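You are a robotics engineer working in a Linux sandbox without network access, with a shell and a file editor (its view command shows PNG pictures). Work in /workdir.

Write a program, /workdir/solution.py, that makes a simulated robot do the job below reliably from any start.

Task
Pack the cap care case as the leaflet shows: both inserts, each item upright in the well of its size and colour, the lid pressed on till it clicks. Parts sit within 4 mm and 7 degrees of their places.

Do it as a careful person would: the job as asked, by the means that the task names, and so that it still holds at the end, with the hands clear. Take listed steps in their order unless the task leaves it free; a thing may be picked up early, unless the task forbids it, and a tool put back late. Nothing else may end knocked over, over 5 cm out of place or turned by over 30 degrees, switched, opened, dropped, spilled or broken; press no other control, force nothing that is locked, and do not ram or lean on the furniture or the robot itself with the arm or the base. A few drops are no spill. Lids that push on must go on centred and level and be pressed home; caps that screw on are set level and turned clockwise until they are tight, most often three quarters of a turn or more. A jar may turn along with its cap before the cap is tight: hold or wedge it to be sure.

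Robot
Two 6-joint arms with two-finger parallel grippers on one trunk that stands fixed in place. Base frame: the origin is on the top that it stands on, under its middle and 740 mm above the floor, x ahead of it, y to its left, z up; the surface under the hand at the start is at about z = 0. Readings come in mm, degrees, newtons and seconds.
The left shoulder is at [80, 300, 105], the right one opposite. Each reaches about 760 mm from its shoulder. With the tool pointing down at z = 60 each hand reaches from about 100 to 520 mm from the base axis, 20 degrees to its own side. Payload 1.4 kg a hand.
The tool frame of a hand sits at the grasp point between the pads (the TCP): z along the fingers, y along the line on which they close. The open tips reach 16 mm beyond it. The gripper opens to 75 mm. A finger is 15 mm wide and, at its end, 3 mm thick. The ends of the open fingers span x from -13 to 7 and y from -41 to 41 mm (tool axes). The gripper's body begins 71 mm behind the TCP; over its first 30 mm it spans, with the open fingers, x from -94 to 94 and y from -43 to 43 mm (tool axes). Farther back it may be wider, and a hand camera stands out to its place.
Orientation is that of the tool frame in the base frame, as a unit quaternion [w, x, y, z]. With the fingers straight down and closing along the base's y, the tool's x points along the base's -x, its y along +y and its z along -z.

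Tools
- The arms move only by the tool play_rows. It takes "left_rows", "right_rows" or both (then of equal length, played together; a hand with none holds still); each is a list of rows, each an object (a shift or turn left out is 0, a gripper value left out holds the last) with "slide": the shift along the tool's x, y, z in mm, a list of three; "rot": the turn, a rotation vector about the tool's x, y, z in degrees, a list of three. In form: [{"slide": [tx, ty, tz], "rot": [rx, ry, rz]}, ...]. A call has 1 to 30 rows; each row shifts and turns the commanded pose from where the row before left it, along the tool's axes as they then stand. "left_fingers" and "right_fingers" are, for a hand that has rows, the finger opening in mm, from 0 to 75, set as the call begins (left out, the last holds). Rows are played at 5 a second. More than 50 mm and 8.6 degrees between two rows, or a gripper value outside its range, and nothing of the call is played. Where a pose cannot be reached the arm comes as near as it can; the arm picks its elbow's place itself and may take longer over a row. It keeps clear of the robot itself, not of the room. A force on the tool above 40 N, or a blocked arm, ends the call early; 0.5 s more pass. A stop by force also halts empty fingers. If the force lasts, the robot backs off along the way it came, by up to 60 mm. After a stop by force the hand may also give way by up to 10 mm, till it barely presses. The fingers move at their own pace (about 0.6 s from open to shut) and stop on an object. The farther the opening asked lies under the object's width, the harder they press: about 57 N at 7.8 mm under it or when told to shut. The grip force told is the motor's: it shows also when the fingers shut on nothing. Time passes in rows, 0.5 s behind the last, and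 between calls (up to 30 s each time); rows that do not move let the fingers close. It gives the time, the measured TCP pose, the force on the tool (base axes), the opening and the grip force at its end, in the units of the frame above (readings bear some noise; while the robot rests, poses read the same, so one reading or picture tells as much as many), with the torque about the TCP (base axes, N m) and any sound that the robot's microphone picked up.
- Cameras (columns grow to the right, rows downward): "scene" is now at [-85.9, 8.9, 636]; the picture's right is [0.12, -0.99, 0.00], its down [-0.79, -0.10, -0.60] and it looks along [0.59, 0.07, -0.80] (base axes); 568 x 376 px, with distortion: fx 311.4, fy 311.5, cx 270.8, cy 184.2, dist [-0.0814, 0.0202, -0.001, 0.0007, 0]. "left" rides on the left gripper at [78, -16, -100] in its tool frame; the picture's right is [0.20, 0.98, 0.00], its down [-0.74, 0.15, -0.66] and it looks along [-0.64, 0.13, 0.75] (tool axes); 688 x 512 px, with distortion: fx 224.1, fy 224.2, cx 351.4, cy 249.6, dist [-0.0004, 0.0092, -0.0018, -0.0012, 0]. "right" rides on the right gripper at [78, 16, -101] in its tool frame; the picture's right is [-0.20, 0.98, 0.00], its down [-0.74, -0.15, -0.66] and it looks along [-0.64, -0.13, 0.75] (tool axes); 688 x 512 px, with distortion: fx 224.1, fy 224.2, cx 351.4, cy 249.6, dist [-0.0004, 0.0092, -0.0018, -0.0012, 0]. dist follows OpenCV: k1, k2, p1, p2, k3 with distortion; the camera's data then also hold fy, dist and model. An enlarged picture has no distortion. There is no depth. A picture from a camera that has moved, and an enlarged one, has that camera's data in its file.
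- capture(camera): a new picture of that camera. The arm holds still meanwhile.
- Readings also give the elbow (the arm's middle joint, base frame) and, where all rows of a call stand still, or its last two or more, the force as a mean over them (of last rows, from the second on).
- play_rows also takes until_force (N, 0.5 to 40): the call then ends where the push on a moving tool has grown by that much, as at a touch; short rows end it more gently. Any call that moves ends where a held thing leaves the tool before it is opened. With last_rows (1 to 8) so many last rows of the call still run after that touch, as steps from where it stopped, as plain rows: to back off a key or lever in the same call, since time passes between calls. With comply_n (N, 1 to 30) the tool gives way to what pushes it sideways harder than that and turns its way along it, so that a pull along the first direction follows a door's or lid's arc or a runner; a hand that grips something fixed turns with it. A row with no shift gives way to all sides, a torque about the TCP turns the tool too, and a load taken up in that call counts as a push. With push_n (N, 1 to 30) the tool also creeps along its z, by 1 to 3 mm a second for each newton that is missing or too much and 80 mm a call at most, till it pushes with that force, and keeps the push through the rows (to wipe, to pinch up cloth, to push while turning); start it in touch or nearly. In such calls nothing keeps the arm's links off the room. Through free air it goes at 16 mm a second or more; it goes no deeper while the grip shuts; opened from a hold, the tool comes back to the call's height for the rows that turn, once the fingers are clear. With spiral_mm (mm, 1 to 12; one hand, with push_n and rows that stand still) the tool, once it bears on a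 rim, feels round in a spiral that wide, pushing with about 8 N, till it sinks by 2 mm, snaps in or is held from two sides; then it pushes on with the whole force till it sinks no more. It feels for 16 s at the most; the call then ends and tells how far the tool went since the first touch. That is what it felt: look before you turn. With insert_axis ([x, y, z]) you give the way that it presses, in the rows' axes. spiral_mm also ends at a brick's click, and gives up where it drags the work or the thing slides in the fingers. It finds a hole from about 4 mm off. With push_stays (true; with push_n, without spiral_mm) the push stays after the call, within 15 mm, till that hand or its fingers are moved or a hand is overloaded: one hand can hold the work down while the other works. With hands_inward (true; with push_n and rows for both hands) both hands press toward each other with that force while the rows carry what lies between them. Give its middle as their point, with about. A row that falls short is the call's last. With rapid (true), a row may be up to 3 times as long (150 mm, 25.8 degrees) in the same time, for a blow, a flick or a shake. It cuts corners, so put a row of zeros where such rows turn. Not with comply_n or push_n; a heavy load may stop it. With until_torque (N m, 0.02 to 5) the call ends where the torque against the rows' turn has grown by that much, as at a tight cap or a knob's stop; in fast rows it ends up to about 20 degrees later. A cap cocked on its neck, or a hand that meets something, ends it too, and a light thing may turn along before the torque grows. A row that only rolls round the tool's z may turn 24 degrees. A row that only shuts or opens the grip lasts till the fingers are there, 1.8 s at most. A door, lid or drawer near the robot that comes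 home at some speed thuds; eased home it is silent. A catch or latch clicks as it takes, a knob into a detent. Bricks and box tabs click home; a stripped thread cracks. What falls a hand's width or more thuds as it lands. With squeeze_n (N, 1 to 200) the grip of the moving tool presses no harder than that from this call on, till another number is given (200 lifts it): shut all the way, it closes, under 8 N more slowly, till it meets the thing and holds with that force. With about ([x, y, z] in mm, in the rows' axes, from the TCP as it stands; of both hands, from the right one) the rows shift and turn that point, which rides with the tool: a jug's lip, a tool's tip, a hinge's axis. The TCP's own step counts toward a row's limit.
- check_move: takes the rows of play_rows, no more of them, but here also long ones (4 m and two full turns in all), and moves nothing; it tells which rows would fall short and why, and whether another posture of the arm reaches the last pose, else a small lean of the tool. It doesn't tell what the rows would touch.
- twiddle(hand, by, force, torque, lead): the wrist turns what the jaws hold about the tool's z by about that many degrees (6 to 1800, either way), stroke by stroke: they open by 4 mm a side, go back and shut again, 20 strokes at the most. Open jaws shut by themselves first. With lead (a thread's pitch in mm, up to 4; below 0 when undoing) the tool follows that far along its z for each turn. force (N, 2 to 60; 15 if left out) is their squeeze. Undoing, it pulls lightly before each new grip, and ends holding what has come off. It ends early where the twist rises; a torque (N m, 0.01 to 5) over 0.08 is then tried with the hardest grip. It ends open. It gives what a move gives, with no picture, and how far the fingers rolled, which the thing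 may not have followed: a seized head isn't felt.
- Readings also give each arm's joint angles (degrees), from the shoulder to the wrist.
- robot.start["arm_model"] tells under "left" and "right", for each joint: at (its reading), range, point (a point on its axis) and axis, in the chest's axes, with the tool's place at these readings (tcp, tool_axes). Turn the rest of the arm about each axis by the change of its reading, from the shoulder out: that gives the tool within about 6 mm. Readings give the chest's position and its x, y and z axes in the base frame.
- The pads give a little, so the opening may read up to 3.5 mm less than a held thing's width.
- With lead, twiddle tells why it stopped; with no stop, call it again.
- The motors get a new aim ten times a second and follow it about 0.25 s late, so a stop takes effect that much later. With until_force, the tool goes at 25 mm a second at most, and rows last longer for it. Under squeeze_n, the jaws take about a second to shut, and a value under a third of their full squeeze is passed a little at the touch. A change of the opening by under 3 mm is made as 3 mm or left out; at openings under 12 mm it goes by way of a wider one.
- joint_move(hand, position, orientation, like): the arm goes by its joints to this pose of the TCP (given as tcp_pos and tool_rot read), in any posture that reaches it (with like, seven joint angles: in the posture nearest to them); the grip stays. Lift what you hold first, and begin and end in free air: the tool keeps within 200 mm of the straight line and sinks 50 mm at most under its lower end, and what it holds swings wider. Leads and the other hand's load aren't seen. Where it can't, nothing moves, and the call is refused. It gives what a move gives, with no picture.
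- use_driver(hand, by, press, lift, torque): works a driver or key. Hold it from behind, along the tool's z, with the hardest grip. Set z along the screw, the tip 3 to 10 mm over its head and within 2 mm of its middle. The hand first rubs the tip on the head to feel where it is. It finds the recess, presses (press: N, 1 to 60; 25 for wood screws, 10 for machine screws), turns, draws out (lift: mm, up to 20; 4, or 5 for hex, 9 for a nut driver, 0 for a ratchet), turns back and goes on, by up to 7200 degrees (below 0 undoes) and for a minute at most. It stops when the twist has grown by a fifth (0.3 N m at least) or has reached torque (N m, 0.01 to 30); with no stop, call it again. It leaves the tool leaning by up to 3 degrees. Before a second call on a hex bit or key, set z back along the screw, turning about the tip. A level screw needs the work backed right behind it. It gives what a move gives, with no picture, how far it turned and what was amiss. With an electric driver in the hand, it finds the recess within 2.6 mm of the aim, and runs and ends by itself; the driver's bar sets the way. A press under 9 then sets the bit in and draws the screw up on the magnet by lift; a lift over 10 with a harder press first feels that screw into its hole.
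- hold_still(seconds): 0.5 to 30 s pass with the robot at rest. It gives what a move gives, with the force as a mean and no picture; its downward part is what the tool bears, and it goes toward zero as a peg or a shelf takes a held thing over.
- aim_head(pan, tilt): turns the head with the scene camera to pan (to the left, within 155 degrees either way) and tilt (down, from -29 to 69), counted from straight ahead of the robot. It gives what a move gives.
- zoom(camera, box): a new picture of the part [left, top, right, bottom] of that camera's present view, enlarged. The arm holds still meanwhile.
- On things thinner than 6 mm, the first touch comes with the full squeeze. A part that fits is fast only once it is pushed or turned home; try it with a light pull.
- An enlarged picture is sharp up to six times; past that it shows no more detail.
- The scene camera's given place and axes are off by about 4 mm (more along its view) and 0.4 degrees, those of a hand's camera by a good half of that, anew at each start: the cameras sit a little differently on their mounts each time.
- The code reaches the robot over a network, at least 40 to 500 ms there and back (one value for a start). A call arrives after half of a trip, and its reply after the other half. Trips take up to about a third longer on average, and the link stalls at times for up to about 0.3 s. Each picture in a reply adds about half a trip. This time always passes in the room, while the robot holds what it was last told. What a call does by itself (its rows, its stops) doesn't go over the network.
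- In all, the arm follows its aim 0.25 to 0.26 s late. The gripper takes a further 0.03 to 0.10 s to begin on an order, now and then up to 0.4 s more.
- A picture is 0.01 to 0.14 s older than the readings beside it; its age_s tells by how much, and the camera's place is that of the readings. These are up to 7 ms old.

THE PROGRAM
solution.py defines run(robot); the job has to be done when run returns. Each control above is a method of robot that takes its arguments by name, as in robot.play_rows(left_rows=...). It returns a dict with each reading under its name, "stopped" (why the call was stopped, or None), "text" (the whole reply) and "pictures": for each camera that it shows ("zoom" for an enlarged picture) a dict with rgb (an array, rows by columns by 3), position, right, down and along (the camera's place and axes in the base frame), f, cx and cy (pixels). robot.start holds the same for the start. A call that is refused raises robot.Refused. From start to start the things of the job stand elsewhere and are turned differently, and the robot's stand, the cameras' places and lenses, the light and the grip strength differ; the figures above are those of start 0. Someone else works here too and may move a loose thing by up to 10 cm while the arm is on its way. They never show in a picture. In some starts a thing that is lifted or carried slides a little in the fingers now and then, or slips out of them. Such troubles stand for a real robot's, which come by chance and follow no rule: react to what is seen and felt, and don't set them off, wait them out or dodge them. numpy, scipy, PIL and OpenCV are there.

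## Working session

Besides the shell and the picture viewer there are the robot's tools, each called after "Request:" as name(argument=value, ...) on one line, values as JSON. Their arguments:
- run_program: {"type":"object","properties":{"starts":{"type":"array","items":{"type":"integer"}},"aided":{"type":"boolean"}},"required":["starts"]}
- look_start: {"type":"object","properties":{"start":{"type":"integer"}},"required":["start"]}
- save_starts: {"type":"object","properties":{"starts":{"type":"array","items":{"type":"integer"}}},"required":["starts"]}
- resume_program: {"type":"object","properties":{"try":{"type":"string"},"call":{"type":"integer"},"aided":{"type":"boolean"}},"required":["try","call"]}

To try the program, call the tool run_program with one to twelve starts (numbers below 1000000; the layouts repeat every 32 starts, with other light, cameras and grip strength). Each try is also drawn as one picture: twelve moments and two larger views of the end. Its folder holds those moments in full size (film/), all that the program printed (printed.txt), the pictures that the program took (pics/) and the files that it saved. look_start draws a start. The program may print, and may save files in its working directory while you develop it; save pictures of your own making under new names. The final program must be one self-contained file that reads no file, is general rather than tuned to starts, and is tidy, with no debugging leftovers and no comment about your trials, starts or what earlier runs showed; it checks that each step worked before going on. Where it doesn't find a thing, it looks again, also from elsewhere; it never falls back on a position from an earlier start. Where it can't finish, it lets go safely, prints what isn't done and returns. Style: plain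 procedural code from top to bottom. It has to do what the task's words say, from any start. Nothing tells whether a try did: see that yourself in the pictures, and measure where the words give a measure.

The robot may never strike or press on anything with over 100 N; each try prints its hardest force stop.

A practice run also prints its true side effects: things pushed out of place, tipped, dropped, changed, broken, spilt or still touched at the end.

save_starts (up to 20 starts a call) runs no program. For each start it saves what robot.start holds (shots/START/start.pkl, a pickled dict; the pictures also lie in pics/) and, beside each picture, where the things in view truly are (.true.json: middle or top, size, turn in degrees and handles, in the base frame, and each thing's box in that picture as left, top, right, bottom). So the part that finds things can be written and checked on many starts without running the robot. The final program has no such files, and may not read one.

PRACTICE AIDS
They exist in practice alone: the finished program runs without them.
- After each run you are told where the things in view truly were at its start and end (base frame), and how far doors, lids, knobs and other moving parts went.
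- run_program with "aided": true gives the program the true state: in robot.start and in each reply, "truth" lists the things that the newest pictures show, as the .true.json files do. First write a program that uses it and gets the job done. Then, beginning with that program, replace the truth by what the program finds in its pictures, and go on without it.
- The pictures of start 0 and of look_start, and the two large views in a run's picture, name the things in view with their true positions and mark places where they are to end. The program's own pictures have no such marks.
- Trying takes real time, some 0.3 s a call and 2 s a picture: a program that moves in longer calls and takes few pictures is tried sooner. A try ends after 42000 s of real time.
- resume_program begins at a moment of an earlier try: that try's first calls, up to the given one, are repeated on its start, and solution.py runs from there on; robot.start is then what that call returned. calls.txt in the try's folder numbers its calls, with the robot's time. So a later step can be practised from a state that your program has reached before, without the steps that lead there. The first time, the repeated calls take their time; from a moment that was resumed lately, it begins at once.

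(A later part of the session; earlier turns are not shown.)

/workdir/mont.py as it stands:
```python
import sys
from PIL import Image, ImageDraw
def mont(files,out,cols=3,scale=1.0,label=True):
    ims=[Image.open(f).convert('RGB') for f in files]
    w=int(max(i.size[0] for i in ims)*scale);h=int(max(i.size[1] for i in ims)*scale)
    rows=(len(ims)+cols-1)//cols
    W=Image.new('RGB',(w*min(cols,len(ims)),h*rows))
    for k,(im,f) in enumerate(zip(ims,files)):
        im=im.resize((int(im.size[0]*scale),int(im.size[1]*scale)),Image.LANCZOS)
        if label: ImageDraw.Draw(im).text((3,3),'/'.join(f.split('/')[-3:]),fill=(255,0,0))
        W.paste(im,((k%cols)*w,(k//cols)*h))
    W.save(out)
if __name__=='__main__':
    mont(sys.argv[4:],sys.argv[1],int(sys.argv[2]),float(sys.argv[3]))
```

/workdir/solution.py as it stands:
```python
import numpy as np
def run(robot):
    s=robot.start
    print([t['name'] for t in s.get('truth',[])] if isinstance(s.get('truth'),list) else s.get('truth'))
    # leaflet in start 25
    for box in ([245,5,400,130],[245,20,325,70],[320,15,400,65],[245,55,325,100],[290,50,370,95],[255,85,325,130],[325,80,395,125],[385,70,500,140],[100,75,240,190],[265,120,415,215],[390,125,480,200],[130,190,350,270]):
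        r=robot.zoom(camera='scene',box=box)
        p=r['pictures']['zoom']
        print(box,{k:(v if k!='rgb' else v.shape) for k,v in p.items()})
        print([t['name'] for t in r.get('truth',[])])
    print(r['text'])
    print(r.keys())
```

```bash
cd /workdir; mkdir -p src; cat > kin0.py <<'E'
import numpy as np, pickle
from scipy.spatial.transform import Rotation as Rot
def quatR(q): return Rot.from_quat([q[1],q[2],q[3],q[0]]).as_matrix()
def poe(m,q):
    R=np.eye(3);p=np.zeros(3)
    for i in range(7):
        if i==2: continue
        a=np.array(m['axis'][i]);a=a/np.linalg.norm(a);c=np.array(m['point'][i])
        Ri=Rot.from_rotvec(a*np.radians(q[i]-m['at'][i])).as_matrix()
        p=p+R@(c-Ri@c);R=R@Ri
    return p+R@np.array(m['tcp'])+[0,0,105],R@np.array(m['tool_axes']).T
if __name__=='__main__':
    np.set_printoptions(precision=3,suppress=True)
    d=pickle.load(open('shots/0/start.pkl','rb'))
    for h in ['left','right']:
        m=d['arm_model'][h]
        for q in ([0,0,0,90,90,90,0],[0,0,0,90,0,90,0],[0,0,0,0,0,90,0],[10,0,0,90,90,90,0],[0,0,0,90,90,100,0],[0,0,0,90,90,90,10]):
            p,R=poe(m,q);print(h,q,p,R.T.ravel())
    for s in range(32):
        e=pickle.load(open(f'shots/{s}/start.pkl','rb'))
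        if s in (3,11,5):
            p,R=poe(d['arm_model']['right'],e['right_joint angles']);print(p-e['right_tcp_pos'],np.degrees(Rot.from_matrix(R.T@quatR(e['right_tool_rot'])).as_rotvec()))
        for h in ['left','right']:
            R=quatR(e[h+'_tool_rot']);c=e['pictures'][h]
            if s<4: print(s,h,R.T@(c['position']-e[h+'_tcp_pos']),R.T@c['right'],R.T@c['along'],c['cx'],c['cy'],c['dist'])
E
python3 kin0.py
```

```text
left [0, 0, 0, 90, 90, 90, 0] [280.966 300.016 188.763] [-1.  0.  0.  0.  1.  0. -0.  0. -1.]
left [0, 0, 0, 90, 0, 90, 0] [565.25  300.004 385.017] [-0. -0. -1.  0.  1. -0.  1. -0. -0.]
left [0, 0, 0, 0, 0, 90, 0] [ 64.054 300.025 854.308] [ 1. -0. -0.  0.  1. -0.  0.  0.  1.]
left [10, 0, 0, 90, 90, 90, 0] [277.612 261.645 188.763] [-0.985  0.174  0.     0.174  0.985  0.    -0.     0.    -1.   ]
left [0, 0, 0, 90, 90, 100, 0] [280.967 328.89  191.284] [-1.     0.     0.     0.     0.985  0.174  0.     0.174 -0.985]
left [0, 0, 0, 90, 90, 90, 10] [281.639 292.378 188.763] [-0.985 -0.174  0.    -0.174  0.985  0.    -0.     0.    -1.   ]
right [0, 0, 0, 90, 90, 90, 0] [ 280.948 -300.054  188.685] [-1.  0.  0.  0.  1. -0. -0. -0. -1.]
right [0, 0, 0, 90, 0, 90, 0] [ 565.281 -300.063  385.066] [-0.  0. -1.  0.  1.  0.  1. -0. -0.]
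right [0, 0, 0, 0, 0, 90, 0] [  64.016 -300.047  854.362] [ 1.  0. -0. -0.  1.  0.  0. -0.  1.]
right [10, 0, 0, 90, 90, 90, 0] [ 277.6   -261.686  188.685] [-0.985 -0.174  0.    -0.174  0.985 -0.    -0.    -0.    -1.   ]
right [0, 0, 0, 90, 90, 100, 0] [ 280.947 -328.937  191.218] [-1.     0.     0.     0.     0.985 -0.174 -0.    -0.174 -0.985]
right [0, 0, 0, 90, 90, 90, 10] [ 281.609 -292.413  188.684] [-0.985  0.174  0.     0.174  0.985 -0.    -0.    -0.    -1.   ]
0 left [  77.724  -15.607 -100.223] [ 0.202  0.979 -0.   ] [-0.644  0.133  0.753] 351.4 249.6 [-0.     0.009 -0.002 -0.001  0.   ]
0 right [  78.351   16.764 -101.379] [-0.203  0.979  0.001] [-0.644 -0.134  0.753] 351.4 249.6 [-0.     0.009 -0.002 -0.001  0.   ]
1 left [  79.046  -15.507 -100.718] [0.204 0.979 0.001] [-0.643  0.133  0.754] 351.4 249.6 [-0.     0.009 -0.002 -0.001  0.   ]
1 right [  78.967   16.51  -101.264] [-0.203  0.979  0.002] [-0.643 -0.135  0.754] 351.4 249.6 [-0.     0.009 -0.002 -0.001  0.   ]
2 left [  79.035  -16.81  -100.687] [ 0.204  0.979 -0.003] [-0.643  0.136  0.754] 351.4 249.6 [-0.     0.009 -0.002 -0.001  0.   ]
2 right [  78.564   15.909 -101.177] [-0.201  0.98  -0.001] [-0.643 -0.131  0.755] 351.4 249.6 [-0.     0.009 -0.002 -0.001  0.   ]
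[-0.358  0.054  0.033] [-0.024  0.034  0.006]
3 left [  78.236  -17.305 -100.332] [ 0.203  0.979 -0.002] [-0.643  0.134  0.754] 351.4 249.6 [-0.     0.009 -0.002 -0.001  0.   ]
3 right [  78.535   15.931 -101.043] [-0.203  0.979  0.001] [-0.643 -0.134  0.754] 351.4 249.6 [-0.     0.009 -0.002 -0.001  0.   ]
[0.469 0.119 0.138] [-0.041  0.095 -0.023]
[-0.022  0.1   -0.03 ] [0.039 0.033 0.021]
```

```bash
cd /workdir; cat > kin.py <<'E'
import numpy as np
from scipy.spatial.transform import Rotation as Rot
SIDE={'left':-1,'right':1}
LO=np.array([-148,-88,2,-88,2,-118.]);HI=np.array([173,118,175,88,178,118.])
R0=np.diag([-1.,1,-1])
def rx(a):
    c,s=np.cos(np.radians(a)),np.sin(np.radians(a));return np.array([[1,0,0],[0,c,-s],[0,s,c]])
def ry(a):
    c,s=np.cos(np.radians(a)),np.sin(np.radians(a));return np.array([[c,0,s],[0,1,0],[-s,0,c]])
def rz(a):
    c,s=np.cos(np.radians(a)),np.sin(np.radians(a));return np.array([[c,-s,0],[s,c,0],[0,0,1]])
def quatR(q): return Rot.from_quat([q[1],q[2],q[3],q[0]]).as_matrix()
def Rquat(R):
    q=Rot.from_matrix(R).as_quat();return [float(q[3]),float(q[0]),float(q[1]),float(q[2])]
def rotvec(R): return np.degrees(Rot.from_matrix(R).as_rotvec())
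def vecrot(v): return Rot.from_rotvec(np.radians(v)).as_matrix()
def base(h): return np.array([60.,-300.*SIDE[h],105.])
def fk(h,q,full=False):
    s=SIDE[h];A=rz(s*q[0]);p1=base(h)+A@[20,0,0]
    B=A@ry(q[1]);p2=p1+B@[0,0,264.]
    C=B@ry(q[2]-90);p3=p2+C@[245.,0,60.]
    D=C@ry(q[3]-90);w=p3+D@[0,0,-74.]
    E=D@R0@rx(s*(q[4]-90));R=E@rz(s*q[5])
    p=w+R@[44.,0,166.3]
    if full: return p,R,[base(h),p1,p2,p3,w,w],[s*A[:,2],A[:,1],A[:,1],A[:,1],s*E[:,0],s*E[:,2]]
    return p,R
def ik(h,p,R):
    s=SIDE[h];w=np.array(p)-R@[44.,0,166.3]-base(h)
    a=np.degrees(np.arctan2(w[1],w[0]));M=rz(-a)@R
    q5=np.degrees(np.arcsin(np.clip(-M[1,2],-1,1)));phi=np.degrees(np.arctan2(-M[0,2],-M[2,2]))
    N=(ry(phi)@R0@rx(q5)).T@M;q6=np.degrees(np.arctan2(N[1,0],N[0,0]))
    v=np.array([np.hypot(w[0],w[1])-20,0,w[2]])-ry(phi)@[0,0,-74.]
    d=np.hypot(v[0],v[2]);l1,l2=264.,np.hypot(245,60)
    c=(d*d-l1*l1-l2*l2)/(2*l1*l2)
    if abs(c)>1: return None
    e=np.arccos(c);q2=np.degrees(np.arctan2(v[0],v[2])-np.arctan2(l2*np.sin(e),l1+l2*np.cos(e)))
    q3=np.degrees(e+np.arctan2(60,245))
    return np.array([s*a,q2,q3,phi+180-q2-q3,90+s*q5,s*q6])
def six(q): return np.array([q[0],q[1],q[3],q[4],q[5],q[6]],float)
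def ok(q,m=0): return q is not None and np.all(q>=LO+m) and np.all(q<=HI-m)
def tool(yaw,tilt=0,lean=0): return rz(yaw)@ry(-tilt)@R0@rx(lean)
E
python3 - <<'E'
import sys;sys.path.insert(0,'/workdir')
from kin import *
import pickle
np.set_printoptions(precision=2,suppress=True)
for s in [0,3,11]:
    e=pickle.load(open(f'/workdir/shots/{s}/start.pkl','rb'))
    for h in SIDE:
        q=six(e[h+'_joint angles']);p,R=fk(h,q);print(p-e[h+'_tcp_pos'],rotvec(R.T@quatR(e[h+'_tool_rot'])),ik(h,p,R)-q)
# radial range for tilt/height
for tilt in [-20,-10,0,10,20,30,40,45,50,60]:
    o=f'tilt {tilt}: '
    for z in [30,60,100,150,200,250]:
        for yaw in [0]:
            rs=[r for r in range(0,760,5) if ok(ik('right',[60+r,-300,z],tool(yaw,tilt)),1)]
            o+=f' z{z}:{(rs[0],rs[-1]) if rs else None}'
    print(o)
for yaw in [45,90,110]:
    o=f'yaw {yaw}: '
    for z in [30,60,100,150,200,250]:
            rs=[r for r in range(0,760,5) if ok(ik('right',[60+r,-300,z],tool(yaw,0)),1)]
            o+=f' z{z}:{(rs[0],rs[-1]) if rs else None}'
    print(o)
E
```

```text
[ 0.29 -0.44  0.07] [0.05 0.16 0.  ] [-0. -0.  0. -0.  0. -0.]
[ 0.14 -0.13  0.28] [-0.04  0.13 -0.02] [ 0.  0. -0.  0.  0.  0.]
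[ 0.08 -0.34  0.04] [0.04 0.09 0.  ] [-0.  0. -0.  0.  0. -0.]
[-0.33  0.07  0.04] [-0.03  0.04  0.01] [ 0.  0.  0. -0.  0.  0.]
[ 0.48 -0.07 -0.34] [-0.06  0.03  0.02] [ 0.  0. -0.  0.  0.  0.]
[ 0.02  0.1  -0.03] [0.03 0.04 0.03] [ 0. -0.  0.  0.  0.  0.]
tilt -20:  z30:(0, 340) z60:(0, 310) z100:(55, 240) z150:None z200:None z250:None
tilt -10:  z30:(0, 400) z60:(0, 375) z100:(45, 330) z150:None z200:None z250:None
tilt 0:  z30:(0, 455) z60:(10, 440) z100:(40, 405) z150:(110, 335) z200:None z250:None
tilt 10:  z30:(5, 505) z60:(15, 490) z100:(40, 470) z150:(85, 425) z200:(170, 335) z250:None
tilt 20:  z30:(20, 545) z60:(25, 535) z100:(40, 520) z150:(70, 485) z200:(115, 440) z250:(220, 335)
tilt 30:  z30:(50, 590) z60:(50, 580) z100:(50, 565) z150:(55, 535) z200:(85, 500) z250:(135, 450)
tilt 40:  z30:(100, 635) z60:(80, 625) z100:(75, 610) z150:(75, 585) z200:(75, 555) z250:(95, 510)
tilt 45:  z30:(125, 655) z60:(105, 650) z100:(90, 635) z150:(90, 610) z200:(90, 580) z250:(90, 540)
tilt 50:  z30:(145, 675) z60:(130, 670) z100:(100, 655) z150:(100, 635) z200:(100, 605) z250:(100, 570)
tilt 60:  z30:(240, 715) z60:(175, 705) z100:(155, 695) z150:(125, 680) z200:(125, 655) z250:(125, 620)
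yaw 45:  z30:(0, 470) z60:(10, 450) z100:(50, 420) z150:(120, 345) z200:None z250:None
yaw 90:  z30:(0, 500) z60:(25, 480) z100:(70, 450) z150:(150, 375) z200:None z250:None
yaw 110:  z30:(0, 515) z60:(45, 495) z100:(90, 465) z150:(165, 390) z200:None z250:None
```

```bash
cd /workdir; cat > exp_lib.py <<'E'
import pickle,time
LOG=[]
def slim(r): return {k:v for k,v in r.items()}
def rec(tag,r):
    LOG.append((tag,slim(r)));return r
def dump():
    pickle.dump(LOG,open('log.pkl','wb'))
def jm(robot,h,p,R,tag='jm'):
    q=ik(h,p,R)
    assert ok(q),(p,q)
    r=robot.joint_move(hand=h,position=[float(x) for x in p],orientation=Rquat(R),like=[float(x) for x in (q[0],q[1],0,q[2],q[3],q[4],q[5])])
    print(tag,h,np.round(p),'t',r['time_s'],'err',np.round(np.array(r[h+'_tcp_pos'])-p,1),np.round(rotvec(quatR(r[h+'_tool_rot'])@R.T),1),'dq',np.round(six(r[h+'_joint angles'])-q,1),'F',r[h+'_ft_force'],r['stopped'])
    return rec(tag,r)
def proj(c,P):
    d=np.array(P,float)-c['position'];z=d@c['along'];return np.array([c['cx']+c['f']*(d@c['right'])/z,c['cy']+c['f']*(d@c['down'])/z])
def zoom_at(robot,c,P,mag,tag='zoom'):
    u=proj(c,P);w,h=284/mag,188/mag
    u=np.clip(u,[w,h],[568-w,376-h])
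    return rec(tag,robot.zoom(camera='scene',box=[float(u[0]-w),float(u[1]-h),float(u[0]+w),float(u[1]+h)]))
E
cat > e1.py <<'E'
def run(robot):
    s=robot.start;c=s['pictures']['scene']
    np.set_printoptions(suppress=True)
    r=robot.play_rows(left_rows=[{'slide':[0,0,-10]}]*3)
    print(r['text']);print(r.keys(),list(r['pictures']))
    for k in range(3):
        r=robot.play_rows(left_rows=[{'slide':[0,0,0]}]);print(r['time_s'],r['left_tcp_pos'],r['left_tool_rot'])
    for k in range(6):
        r=robot.play_rows(left_rows=[{'slide':[0,1,0]}]);print(r['time_s'],r['left_tcp_pos'],r['left_tool_rot'],r['left_ft_force'])
    for k in range(6):
        r=robot.play_rows(left_rows=[{'slide':[0,-1,0]}]);print(r['time_s'],r['left_tcp_pos'],r['left_tool_rot'],r['left_ft_force'])
    print(robot.check_move(left_rows=[{'slide':[0,0,-200]}])['text'])
    for yaw,tilt in [(-90,50),(-90,20),(0,20),(-150,10)]:
        p=np.array([250.,20,170]);R=tool(yaw,tilt)
        if not ok(ik('left',p,R)): print('no',yaw,tilt);continue
        r=jm(robot,'left',p,R)
        zoom_at(robot,c,p+R@[0,0,-70],3)
    print(r['text'])
    r=robot.aim_head(pan=0,tilt=60);print(r['text'],list(r['pictures']))
    dump()
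E
cat kin.py exp_lib.py e1.py > solution.py
```

```text
(no output)
```

Request:
run_program(starts=[25], aided=true)

```text
start 25: the program ran to its end; ended at 23 s after 24 calls; force stops 0; side effects: none; picture: runs/006_start25/film.png
truly, at the start (base frame, mm): care case middle [343.0, -254.0, 16.0], turned -89.0 degrees; grey insert middle [558.0, -587.0, 21.0], turned -92.0 degrees; wash bottle middle [181.0, -106.0, 39.0], turned 156.0 degrees; rinse bottle middle [242.0, -41.0, 39.0], turned -122.0 degrees; proofer bottle middle [257.0, 245.0, 39.0], turned -140.0 degrees; wax jar middle [158.0, 219.0, 22.0], turned -97.0 degrees; paste jar middle [177.0, -201.0, 22.0], turned 132.0 degrees; balm jar middle [131.0, -9.0, 22.0], turned -122.0 degrees; green insert middle [510.0, -750.0, 21.0], turned -90.0 degrees; red fabric pen middle [360.0, -468.0, 44.0], turned -94.0 degrees; black fabric pen middle [357.0, -513.0, 44.0], turned -94.0 degrees; purple fabric pen middle [355.0, -558.0, 44.0], turned -94.0 degrees; teal fabric pen middle [352.0, -603.0, 44.0], turned -94.0 degrees; suede eraser middle [229.0, -715.0, 22.0], turned -13.0 degrees; sweatband tape middle [490.0, -333.0, 21.0], turned -165.0 degrees; felt brush middle [128.0, -477.0, 22.0], turned -15.0 degrees
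truly, at the end (base frame, mm): care case middle [343.0, -254.0, 16.0], turned -89.0 degrees; grey insert middle [558.0, -587.0, 21.0], turned -92.0 degrees; wash bottle middle [181.0, -106.0, 39.0], turned 156.0 degrees; rinse bottle middle [242.0, -41.0, 39.0], turned -122.0 degrees; proofer bottle middle [257.0, 245.0, 39.0], turned -140.0 degrees; wax jar middle [158.0, 219.0, 22.0], turned -97.0 degrees; paste jar middle [177.0, -201.0, 22.0], turned 132.0 degrees; balm jar middle [131.0, -9.0, 22.0], turned -122.0 degrees; green insert middle [510.0, -750.0, 21.0], turned -90.0 degrees; red fabric pen middle [360.0, -468.0, 44.0], turned -94.0 degrees; black fabric pen middle [357.0, -513.0, 44.0], turned -94.0 degrees; purple fabric pen middle [355.0, -558.0, 44.0], turned -94.0 degrees; teal fabric pen middle [352.0, -603.0, 44.0], turned -94.0 degrees; suede eraser middle [229.0, -715.0, 22.0], turned -13.0 degrees; sweatband tape middle [490.0, -333.0, 21.0], turned -165.0 degrees; felt brush middle [128.0, -477.0, 22.0], turned -15.0 degrees
.0 [396.6, 302.4, 144.1] [-0.015, 0.0, 1.0, -0.003] [-1.6, 0.7, -0.3]
11.0 [395.7, 301.5, 143.1] [-0.017, 0.001, 1.0, -0.003] [1.7, -0.3, 0.3]
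11.9 [395.5, 300.8, 143.2] [-0.017, 0.001, 1.0, -0.003] [-0.9, 0.2, 0.5]
13.0 [396.1, 300.3, 144.0] [-0.016, 0.001, 1.0, -0.003] [5.9, 2.1, 1.1]
14.0 [396.1, 299.6, 143.9] [-0.017, 0.001, 1.0, -0.003] [0.2, 0.8, 0.0]
14.9 [396.2, 298.5, 143.8] [-0.017, 0.001, 1.0, -0.003] [0.7, -0.9, -0.7]
15.9 [396.3, 296.2, 143.8] [-0.017, 0.001, 1.0, -0.003] [0.4, 0.7, 0.1]
left hand would fall short: row 1 (row 1: joint 4 at its end (1 is at the shoulder); short by 199.0 mm and 0.0 degrees; no clear posture reaches the last pose from here)
jm left [250.  20. 170.] t 17.6 err [ 1.3 -1.2  0.4] [-0. -0. -0.] dq [ 0.   0.4 -0.4  0.  -0.  -0.1] F [0.0, 2.0, 0.1] None
jm left [250.  20. 170.] t 19.3 err [ 0.   1.5 -0.1] [-0.1 -0.1 -0.1] dq [-0.1 -0.4  0.5 -0.1 -0.1 -0.2] F [-2.7, 4.9, -3.8] None
jm left [250.  20. 170.] t 21.2 err [ 0.  -0.7  0.2] [-0.2 -0.  -0. ] dq [-0.1 -0.1  0.2 -0.3 -0.2  0. ] F [-0.4, 0.1, 1.1] None
no -150 10
time_s: 21.2
left_tcp_pos: [250.0, 19.3, 170.2]
left_tool_rot: [0.174, 0.0, 0.985, -0.002]
left_ft_force: [-0.4, 0.1, 1.1]
left_moment: [0.01, 0.1, -0.05]
left_opening: 75.0
left_finger_force: 0.0
left_joint angles: [58.0, 10.5, 0.0, 82.0, 76.4, 106.7, 56.5]
left_elbow: [95.9, 242.0, 365.0]
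right_tcp_pos: [187.3, -628.3, 119.7]
right_tool_rot: [-0.001, 0.002, 1.0, -0.007]
right_ft_force: [-0.1, 0.0, 0.3]
right_moment: [-0.01, 0.0, 0.03]
right_opening: 75.0
right_finger_force: 0.1
right_joint angles: [-62.2, 21.2, 0.0, 80.5, 77.6, 90.4, -62.1]
right_elbow: [114.0, -402.1, 350.9]
chest position: [-0.2, -0.0, 105.1]
chest axes: [[1.0, 0.0, 0.0], [0.0, 1.0, 0.0], [0.0, 0.0, 1.0]]
head pan, tilt: [-8.0, 56.6]
time_s: 22.9
left_tcp_pos: [250.1, 19.5, 170.3]
left_tool_rot: [0.173, 0.0, 0.985, -0.002]
left_ft_force: [0.1, 1.2, 0.4]
left_moment: [-0.01, 0.01, 0.0]
left_opening: 75.0
left_finger_force: 0.0
left_joint angles: [58.0, 10.5, 0.0, 82.0, 76.5, 106.6, 56.4]
left_elbow: [95.9, 242.0, 365.0]
right_tcp_pos: [187.4, -628.3, 119.7]
right_tool_rot: [-0.001, 0.002, 1.0, -0.007]
right_ft_force: [0.0, -0.4, -0.3]
right_moment: [0.0, 0.04, 0.02]
right_opening: 75.0
right_finger_force: 0.1
right_joint angles: [-62.2, 21.2, 0.0, 80.5, 77.6, 90.4, -62.1]
right_elbow: [114.0, -402.1, 350.9]
chest position: [-0.2, -0.0, 105.1]
chest axes: [[1.0, 0.0, 0.0], [0.0, 1.0, 0.0], [0.0, 0.0, 1.0]]
head pan, tilt: [0.0, 60.1] []
```

```bash
cd /workdir; ls runs/006_start25 runs/006_start25/pics; grep -v -E "^(right_|chest|left_el|left_mom|left_op|left_fin)" runs/006_start25/printed.txt | head -30; head -5 runs/006_start25/calls.txt | cut -c1-300; python3 mont.py pics/m.png 3 1 runs/006_start25/pics/*_zoom.png
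```

```text
runs/006_start25:
calls.txt
film
film.png
log.pkl
pics
printed.txt
solution.py

runs/006_start25/pics:
000_left.json
000_left.png
000_right.json
000_right.png
000_scene.json
000_scene.png
022_zoom.json
022_zoom.png
024_zoom.json
024_zoom.png
027_zoom.json
027_zoom.png
time_s: 1.3
left_tcp_pos: [395.7, 296.4, 144.4]
left_tool_rot: [-0.016, 0.001, 1.0, -0.003]
left_ft_force: [-0.7, 0.4, -1.3]
left_joint angles: [0.4, 26.7, 0.0, 67.5, 87.7, 89.7, 0.3]
left joints allow a turn about the tool's z of: [120.0, -120.0]
head pan, tilt: [-8.0, 56.6]
dict_keys(['stopped', 'text', 'time_s', 'left_tcp_pos', 'left_tool_rot', 'left_ft_force', 'left_moment', 'left_opening', 'left_finger_force', 'left_joint angles', 'left_elbow', 'right_tcp_pos', 'right_tool_rot', 'right_ft_force', 'right_moment', 'right_opening', 'right_finger_force', 'right_joint angles', 'right_elbow', "left joints allow a turn about the tool's z of", 'chest position', 'chest axes', 'head pan, tilt', 'truth', 'pictures']) []
2.2 [395.9, 296.3, 144.3] [-0.016, 0.001, 1.0, -0.003]
3.2 [395.9, 296.3, 144.3] [-0.016, 0.001, 1.0, -0.003]
4.2 [395.9, 296.3, 144.3] [-0.016, 0.001, 1.0, -0.003]
5.2 [396.6, 296.5, 144.8] [-0.015, 0.001, 1.0, -0.003] [-1.9, -0.2, -0.5]
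6.1 [396.4, 297.1, 144.3] [-0.016, 0.001, 1.0, -0.003] [0.2, -0.6, 0.7]
7.1 [396.4, 298.3, 144.1] [-0.016, 0.0, 1.0, -0.003] [-0.1, 0.8, 0.0]
8.1 [396.5, 299.1, 144.2] [-0.016, 0.0, 1.0, -0.003] [-1.4, -1.3, 0.0]
9.1 [396.7, 301.3, 144.2] [-0.016, 0.0, 1.0, -0.003] [-0.8, -0.2, -0.4]
10.0 [396.6, 302.4, 144.1] [-0.015, 0.0, 1.0, -0.003] [-1.6, 0.7, -0.3]
11.0 [395.7, 301.5, 143.1] [-0.017, 0.001, 1.0, -0.003] [1.7, -0.3, 0.3]
11.9 [395.5, 300.8, 143.2] [-0.017, 0.001, 1.0, -0.003] [-0.9, 0.2, 0.5]
13.0 [396.1, 300.3, 144.0] [-0.016, 0.001, 1.0, -0.003] [5.9, 2.1, 1.1]
14.0 [396.1, 299.6, 143.9] [-0.017, 0.001, 1.0, -0.003] [0.2, 0.8, 0.0]
14.9 [396.2, 298.5, 143.8] [-0.017, 0.001, 1.0, -0.003] [0.7, -0.9, -0.7]
15.9 [396.3, 296.2, 143.8] [-0.017, 0.001, 1.0, -0.003] [0.4, 0.7, 0.1]
left hand would fall short: row 1 (row 1: joint 4 at its end (1 is at the shoulder); short by 199.0 mm and 0.0 degrees; no clear posture reaches the last pose from here)
jm left [250.  20. 170.] t 17.6 err [ 1.3 -1.2  0.4] [-0. -0. -0.] dq [ 0.   0.4 -0.4  0.  -0.  -0.1] F [0.0, 2.0, 0.1] None
jm left [250.  20. 170.] t 19.3 err [ 0.   1.5 -0.1] [-0.1 -0.1 -0.1] dq [-0.1 -0.4  0.5 -0.1 -0.1 -0.2] F [-2.7, 4.9, -3.8] None
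jm left [250.  20. 170.] t 21.2 err [ 0.  -0.7  0.2] [-0.2 -0.  -0. ] dq [-0.1 -0.1  0.2 -0.3 -0.2  0. ] F [-0.4, 0.1, 1.1] None
no -150 10
time_s: 21.2
left_tcp_pos: [250.0, 19.3, 170.2]
1 1.3 s play_rows
2 2.2 s play_rows
3 3.2 s play_rows
4 4.2 s play_rows
5 5.2 s play_rows
```

View /workdir/pics/m.png

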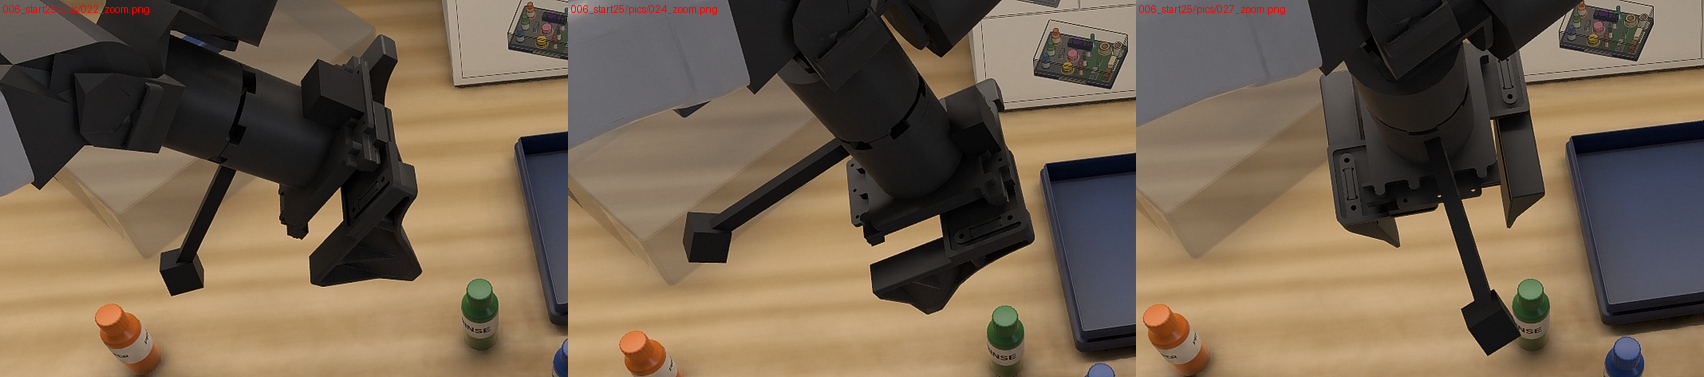

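```bash
cd /workdir; cat > e2.py <<'E'
def run(robot):
    s=rec('start',robot.start);c=s['pictures']['scene']
    np.set_printoptions(suppress=True)
    T={t['name']:t for t in s['truth']}
    rng=np.random.default_rng(1)
    jm(robot,'left',np.array([300.,450,200]),tool(30,20))
    jm(robot,'right',np.array([250.,-420,200]),tool(-30,20))
    for n,m in [('grey insert',3.6),('green insert',3.6),('care case',2.2),('black fabric pen',3.6),('felt brush',6),('suede eraser',6),('wash bottle',6),('wax jar',6)]:
        zoom_at(robot,c,T[n]['centre'],m,'z '+n)
    mid=(np.array(T['grey insert']['centre'])+T['green insert']['centre'])/2
    n=0
    while n<30:
        p=np.array([rng.uniform(200,520),rng.uniform(-400,0),rng.uniform(125,220)]);R=tool(rng.uniform(-90,90),rng.uniform(-5,35),rng.uniform(-12,12))
        q=ik('right',p,R)
        if not ok(q,3): continue
        cam=p+R@[78,16,-101];al=R@[-.644,-.134,.753];dn=R@[-.74,-.15,-.66]
        d=mid-cam;d/=np.linalg.norm(d)
        if d@al<0.78 or d@dn>0.0 or cam[2]<150 or (p+R@[-90,0,-50])[1]<-430: continue
        jm(robot,'right',p,R,f'p{n}');rec(f'c{n}',robot.capture(camera='right'));n+=1
    dump()
E
cat kin.py exp_lib.py e2.py > solution.py
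```

```text
(no output)
```

Request:
run_program(starts=[7], aided=true)

```text
start 7: the program ran to its end; ended at 43 s after 70 calls; force stops 1, the hardest at 48 N; side effects: none; picture: runs/007_start7/film.png
truly, at the start (base frame, mm): care case middle [235.0, 140.0, 16.0], turned -90.0 degrees; grey insert middle [410.0, -175.0, 21.0], turned -90.0 degrees; wash bottle middle [372.0, 223.0, 39.0], turned -163.0 degrees; rinse bottle middle [338.0, 352.0, 39.0], turned 157.0 degrees; proofer bottle middle [122.0, 505.0, 39.0], turned 160.0 degrees; wax jar middle [231.0, 365.0, 22.0], turned -122.0 degrees; paste jar middle [385.0, 286.0, 22.0], turned 120.0 degrees; balm jar middle [236.0, 517.0, 22.0], turned -163.0 degrees; green insert middle [428.0, -350.0, 21.0], turned -93.0 degrees; red fabric pen middle [267.0, -117.0, 44.0], turned -94.0 degrees; black fabric pen middle [264.0, -162.0, 44.0], turned -94.0 degrees; purple fabric pen middle [261.0, -207.0, 44.0], turned -94.0 degrees; teal fabric pen middle [259.0, -252.0, 44.0], turned -94.0 degrees; suede eraser middle [390.0, -18.0, 22.0], turned -47.0 degrees; sweatband tape middle [-9.0, -231.0, 21.0], turned 159.0 degrees; felt brush middle [133.0, -77.0, 22.0], turned 78.0 degrees
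truly, at the end (base frame, mm): care case middle [235.0, 140.0, 16.0], turned -90.0 degrees; grey insert middle [410.0, -175.0, 21.0], turned -90.0 degrees; wash bottle middle [372.0, 223.0, 39.0], turned -163.0 degrees; rinse bottle middle [338.0, 352.0, 39.0], turned 157.0 degrees; proofer bottle middle [122.0, 505.0, 39.0], turned 160.0 degrees; wax jar middle [231.0, 365.0, 22.0], turned -122.0 degrees; paste jar middle [385.0, 286.0, 22.0], turned 120.0 degrees; balm jar middle [236.0, 517.0, 22.0], turned -163.0 degrees; green insert middle [428.0, -350.0, 21.0], turned -93.0 degrees; red fabric pen middle [267.0, -117.0, 44.0], turned -94.0 degrees; black fabric pen middle [264.0, -162.0, 44.0], turned -94.0 degrees; purple fabric pen middle [261.0, -207.0, 44.0], turned -94.0 degrees; teal fabric pen middle [259.0, -252.0, 44.0], turned -94.0 degrees; suede eraser middle [390.0, -18.0, 22.0], turned -47.0 degrees; sweatband tape middle [-9.0, -231.0, 21.0], turned 159.0 degrees; felt brush middle [133.0, -77.0, 22.0], turned 78.0 degrees
0.2 -0.2  1.2] [-0.2 -0.2 -0. ] dq [ 0.1  0.  -0.2  0.2  0.2  0.1] F [1.4, -1.2, 1.4] None
p13 right [ 251. -223.  167.] t 21.6 err [ 0.2 -0.9 -0.7] [ 0.2  0.  -0.1] dq [-0.4 -0.1  0.3 -0.2 -0.3 -0.2] F [-1.2, 0.5, -2.2] None
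p14 right [ 328. -260.  218.] t 22.9 err [-0.2  0.3 -0.8] [ 0.1 -0.1 -0. ] dq [-0.  -0.2  0.4 -0.3 -0.1 -0. ] F [0.2, 0.8, 1.5] None
p15 right [ 418. -224.  165.] t 24.3 err [-1.  -0.8  0.4] [-0.   0.2  0.1] dq [-0.  -0.1  0.1  0.2 -0.  -0.2] F [-5.1, -1.4, -2.5] None
p16 right [ 283. -243.  176.] t 25.8 err [ 2.   0.6 -0.8] [-0.1  0.1 -0.1] dq [ 0.2  0.5 -0.3 -0.2  0.1  0.3] F [-0.1, -0.3, -0.2] None
p17 right [ 319. -269.  193.] t 26.8 err [-1.1 -0.7 -2. ] [0.2 0.3 0. ] dq [-0.2 -0.   0.5 -0.1 -0.2 -0.2] F [-0.7, 0.1, -1.6] None
p18 right [ 244. -230.  176.] t 27.9 err [1.5 0.4 1.4] [ 0.1 -0.3 -0.1] dq [-0.   0.1 -0.3 -0.1  0.1  0.1] F [2.3, 1.0, 3.1] None
p19 right [ 366. -349.  175.] t 29.2 err [-1.2  0.2  0.6] [-0.  -0.  -0.1] dq [-0.  -0.3  0.3 -0.   0.1  0.3] F [-4.9, 1.5, -3.0] None
p20 right [ 432. -206.  200.] t 30.4 err [-0.6 -0.3  0.6] [ 0.2 -0.1  0.1] dq [-0.1 -0.3  0.3 -0.1 -0.3 -0.1] F [-5.4, -1.9, -4.4] None
p21 right [ 270. -160.  175.] t 31.7 err [3.  2.3 0.3] [ 0.5 -0.3  0.1] dq [-0.2  0.3 -0.3 -0.5 -0.3 -0.3] F [1.2, 1.2, 1.4] None
p22 right [ 270. -201.  134.] t 32.8 err [0.3 1.  1.1] [ 0.5 -0.1  0.1] dq [-0.1 -0.2 -0.2 -0.2 -0.3 -0.1] F [1.1, 2.8, 2.5] None
p23 right [ 243. -207.  159.] t 33.8 err [-0.5  0.4 -1.1] [-0.1  0.1  0.1] dq [ 0.2  0.1  0.2 -0.1  0.   0.1] F [0.1, -1.1, -2.7] None
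p24 right [ 307. -273.  200.] t 34.9 err [ 0.1 -0.1 -1.3] [ 0.1 -0.2 -0.1] dq [ 0.  -0.3  0.5 -0.5  0.1  0.1] F [-0.1, 0.0, 0.3] None
p25 right [ 456. -267.  157.] t 36.2 err [-2.2  0.1 -1. ] [-0.1  0.3  0.1] dq [ 0.1 -0.3  0.5  0.   0.  -0.2] F [-4.9, 0.2, -3.5] None
p26 right [ 298. -261.  143.] t 38.0 err [ 2.  -0.2  0.3] [ 0.  -0.1 -0.1] dq [-0.   0.3 -0.4 -0.2  0.   0.1] F [0.3, -0.1, 0.9] None
p27 right [ 202. -195.  194.] t 39.4 err [1.4 1.1 0.1] [ 0.2 -0.1 -0. ] dq [-0.1  0.2 -0.1 -0.3 -0.1 -0.1] F [2.3, -0.9, 0.6] None
p28 right [324. -48. 157.] t 40.8 err [-0.8 -0.8 -1.7] [-0.4  0.2  0.1] dq [0.1 0.  0.3 0.1 0.2 0. ] F [-0.7, 0.8, 0.5] None
p29 right [ 452. -378.  146.] t 42.6 err [-0.7 30.3  3. ] [ 0.9  2.  -6. ] dq [ 4.2 -0.7  0.4 -1.   0.9 10.7] F [-0.2, -0.2, 0.1] stopped (right hand): the force on the tool passed its limit at 48 N (the readings are from after the stop); the commanded pose is now the measured one
```

```bash
cd /workdir; D=$(ls -d runs/*start7|tail -1); python3 mont.py pics/m.png 3 1 $D/pics/*_zoom.png;  python3 mont.py pics/m2.png 3 0.8 $(ls $D/pics/*_right.png | sed -n 2,7p)
```

```text
(no output)
```

View /workdir/pics/m.png

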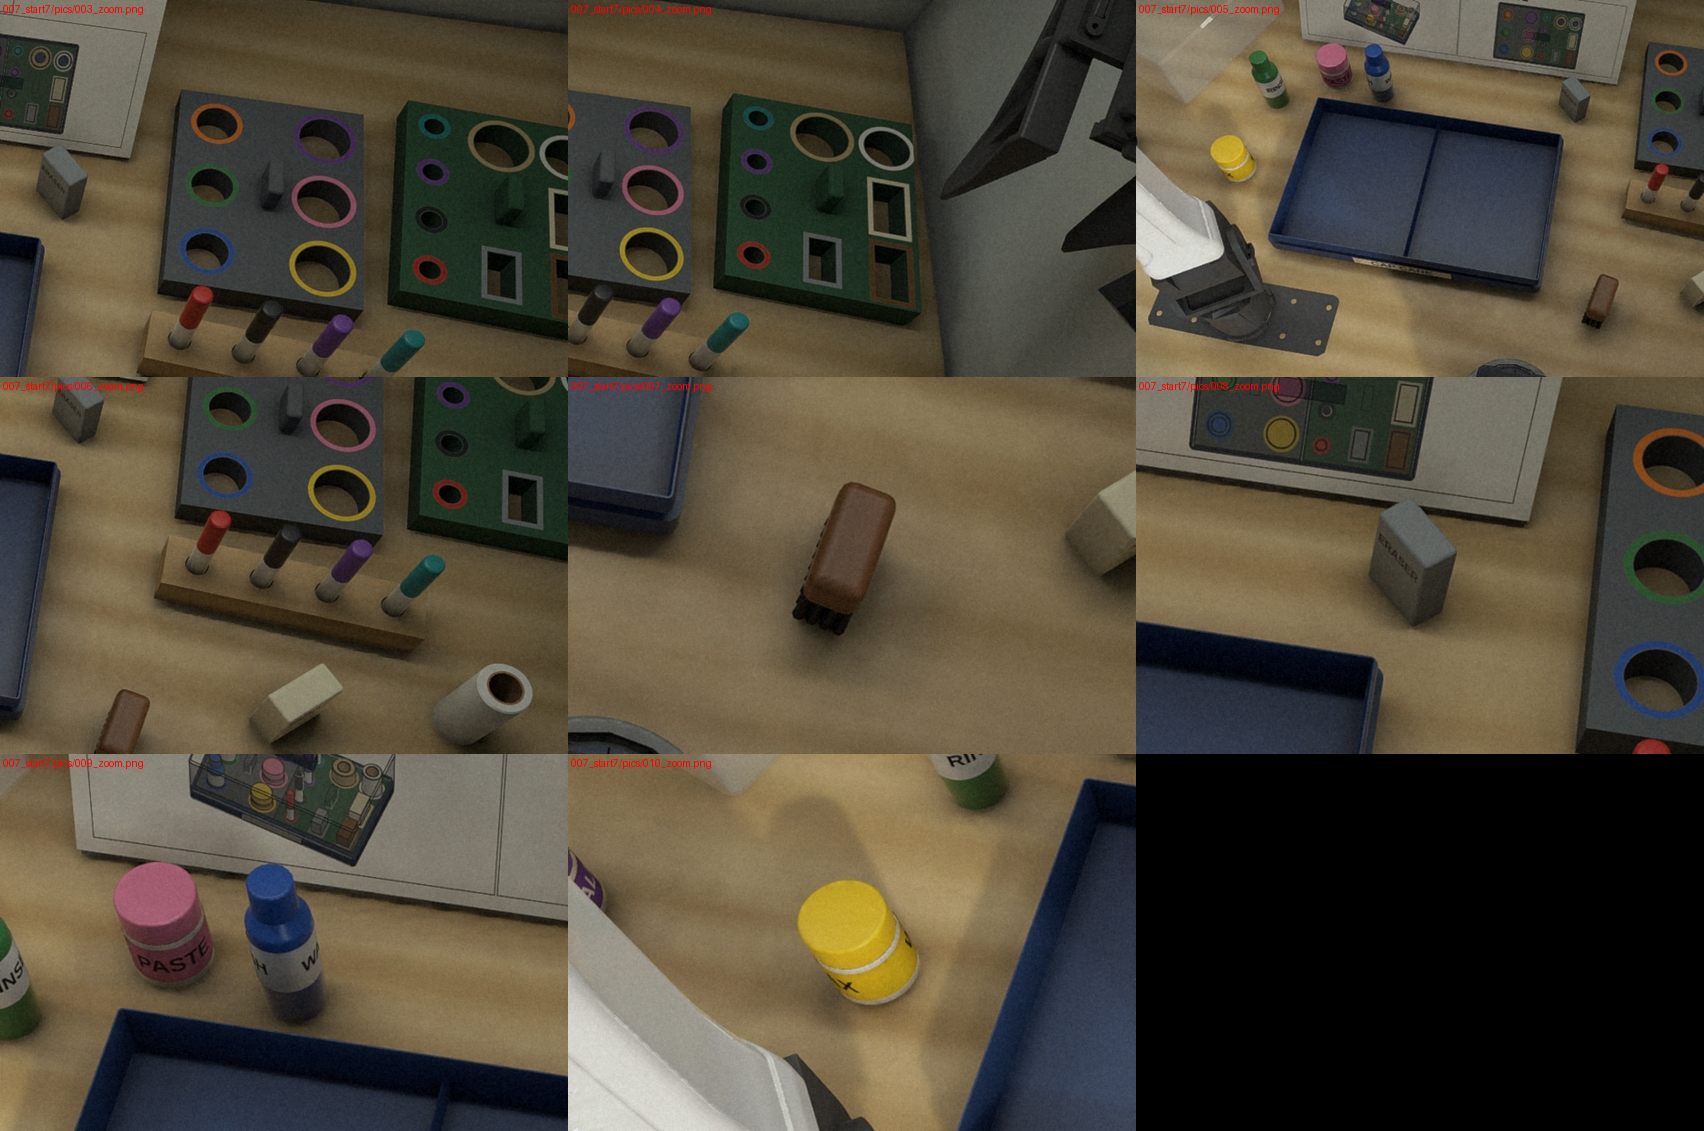

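View /workdir/pics/m2.png

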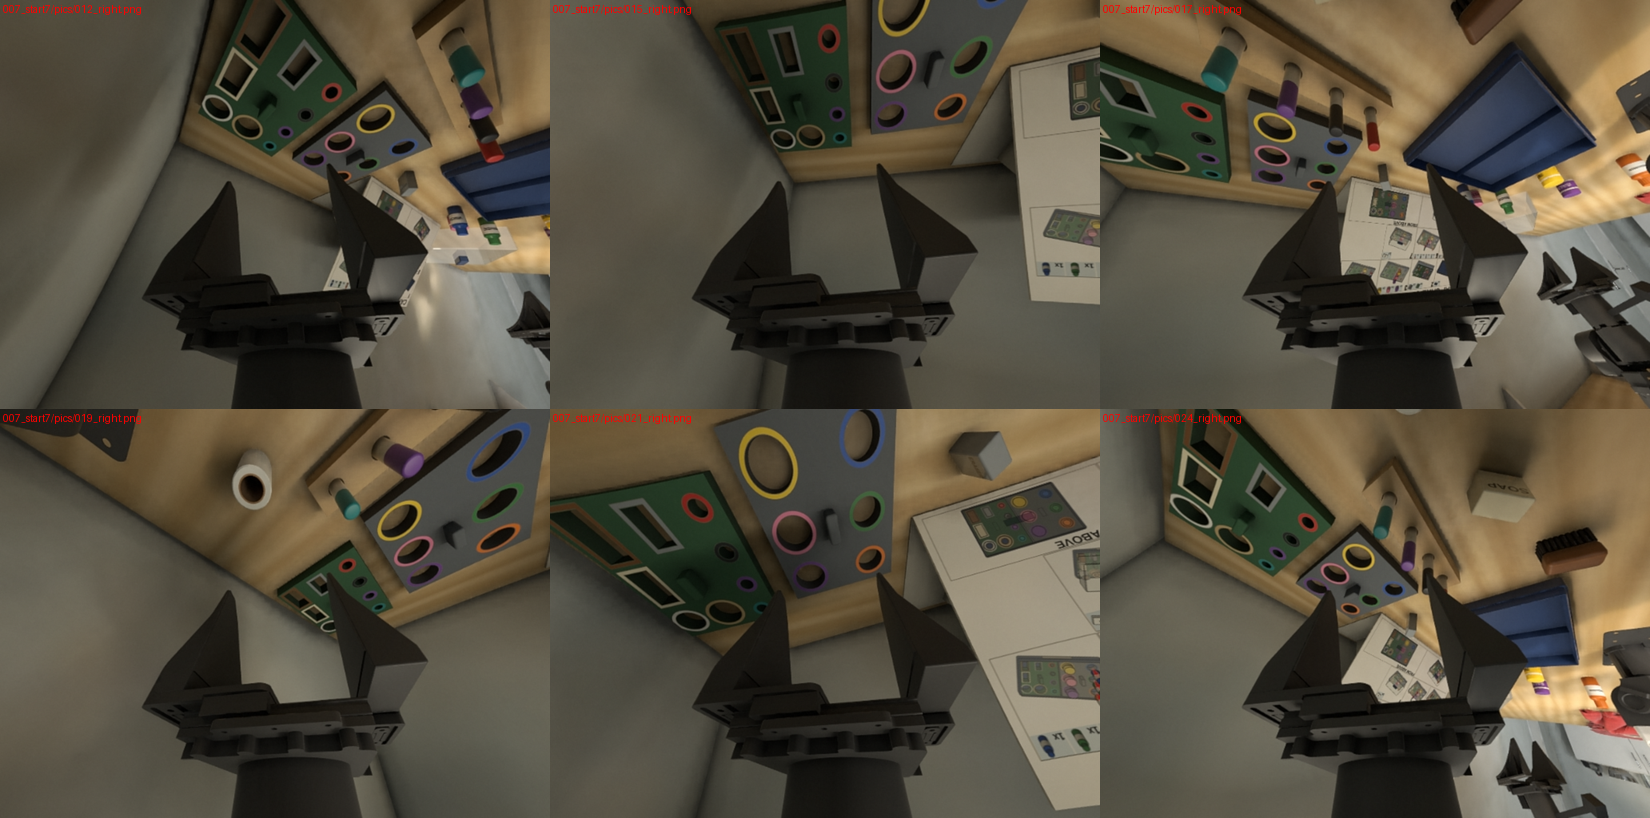

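```bash
cd /workdir; cat > dv.py <<'E'
import pickle,glob,numpy as np,cv2,json
from PIL import Image
from kin import *
np.set_printoptions(precision=2,suppress=True,linewidth=160)
def load(run): return pickle.load(open(glob.glob(f'/workdir/runs/{run}*/log.pkl')[0],'rb'))
def camR(c): return np.array([c['right'],c['down'],c['along']]).T
def project(c,P,pos=None,R=None):
    pos=c['position'] if pos is None else pos;R=camR(c) if R is None else R
    d=(np.asarray(P,float)-pos)@R;x=d[...,0]/d[...,2];y=d[...,1]/d[...,2]
    if 'dist' in c:
        k1,k2,p1,p2,_=c['dist'];r2=x*x+y*y;g=1+k1*r2+k2*r2*r2
        x,y=x*g+2*p1*x*y+p2*(r2+2*x*x),y*g+p1*(r2+2*y*y)+2*p2*x*y
    return np.stack([c['cx']+c['f']*x,c['cy']+c.get('fy',c['f'])*y],-1)
def rect(c,ctr,yaw,z,w,h,res=0.25,pos=None,R=None):
    u,v=np.meshgrid(np.arange(-w/2,w/2,res),np.arange(h/2,-h/2,-res))
    P=np.stack([u,v,0*u],-1)@rz(yaw).T+[ctr[0],ctr[1],z]
    m=project(c,P,pos,R).astype(np.float32)
    return cv2.remap(c['rgb'],m[...,0],m[...,1],cv2.INTER_CUBIC)
def grid(im,w,h,res,step=20):
    im=im.copy()
    for x in np.arange(-(w//2//step)*step,w/2,step):
        i=int((x+w/2)/res);im[::4,i]=(255,255,0);cv2.putText(im,f'{x:.0f}',(i+2,12),0,.4,(255,255,255))
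    for y in np.arange(-(h//2//step)*step,h/2,step):
        i=min(int((h/2-y)/res),len(im)-1);im[i,::4]=(255,255,0);cv2.putText(im,f'{y:.0f}',(2,i-2),0,.4,(255,255,255))
    return im
def gain(im,g=None):
    g=g or 235/np.percentile(im,99.5);return np.clip(im*float(g),0,255).astype(np.uint8)
def save(im,f='m'): Image.fromarray(im).save(f'/workdir/pics/{f}.png')
E
python3 - <<'E'
import sys;sys.path.insert(0,'/workdir')
from dv import *
L=dict(load('007'))
T={t['name']:t for t in L['start']['truth']}
o=[]
for n in ['grey insert','green insert']:
    c=L['z '+n]['pictures']['zoom'];t=T[n]
    o.append(grid(gain(rect(c,t['centre'],t['yaw'],20,170,210)),170,210,.25))
save(np.hstack(o))
E
```

```text
(no output)
```

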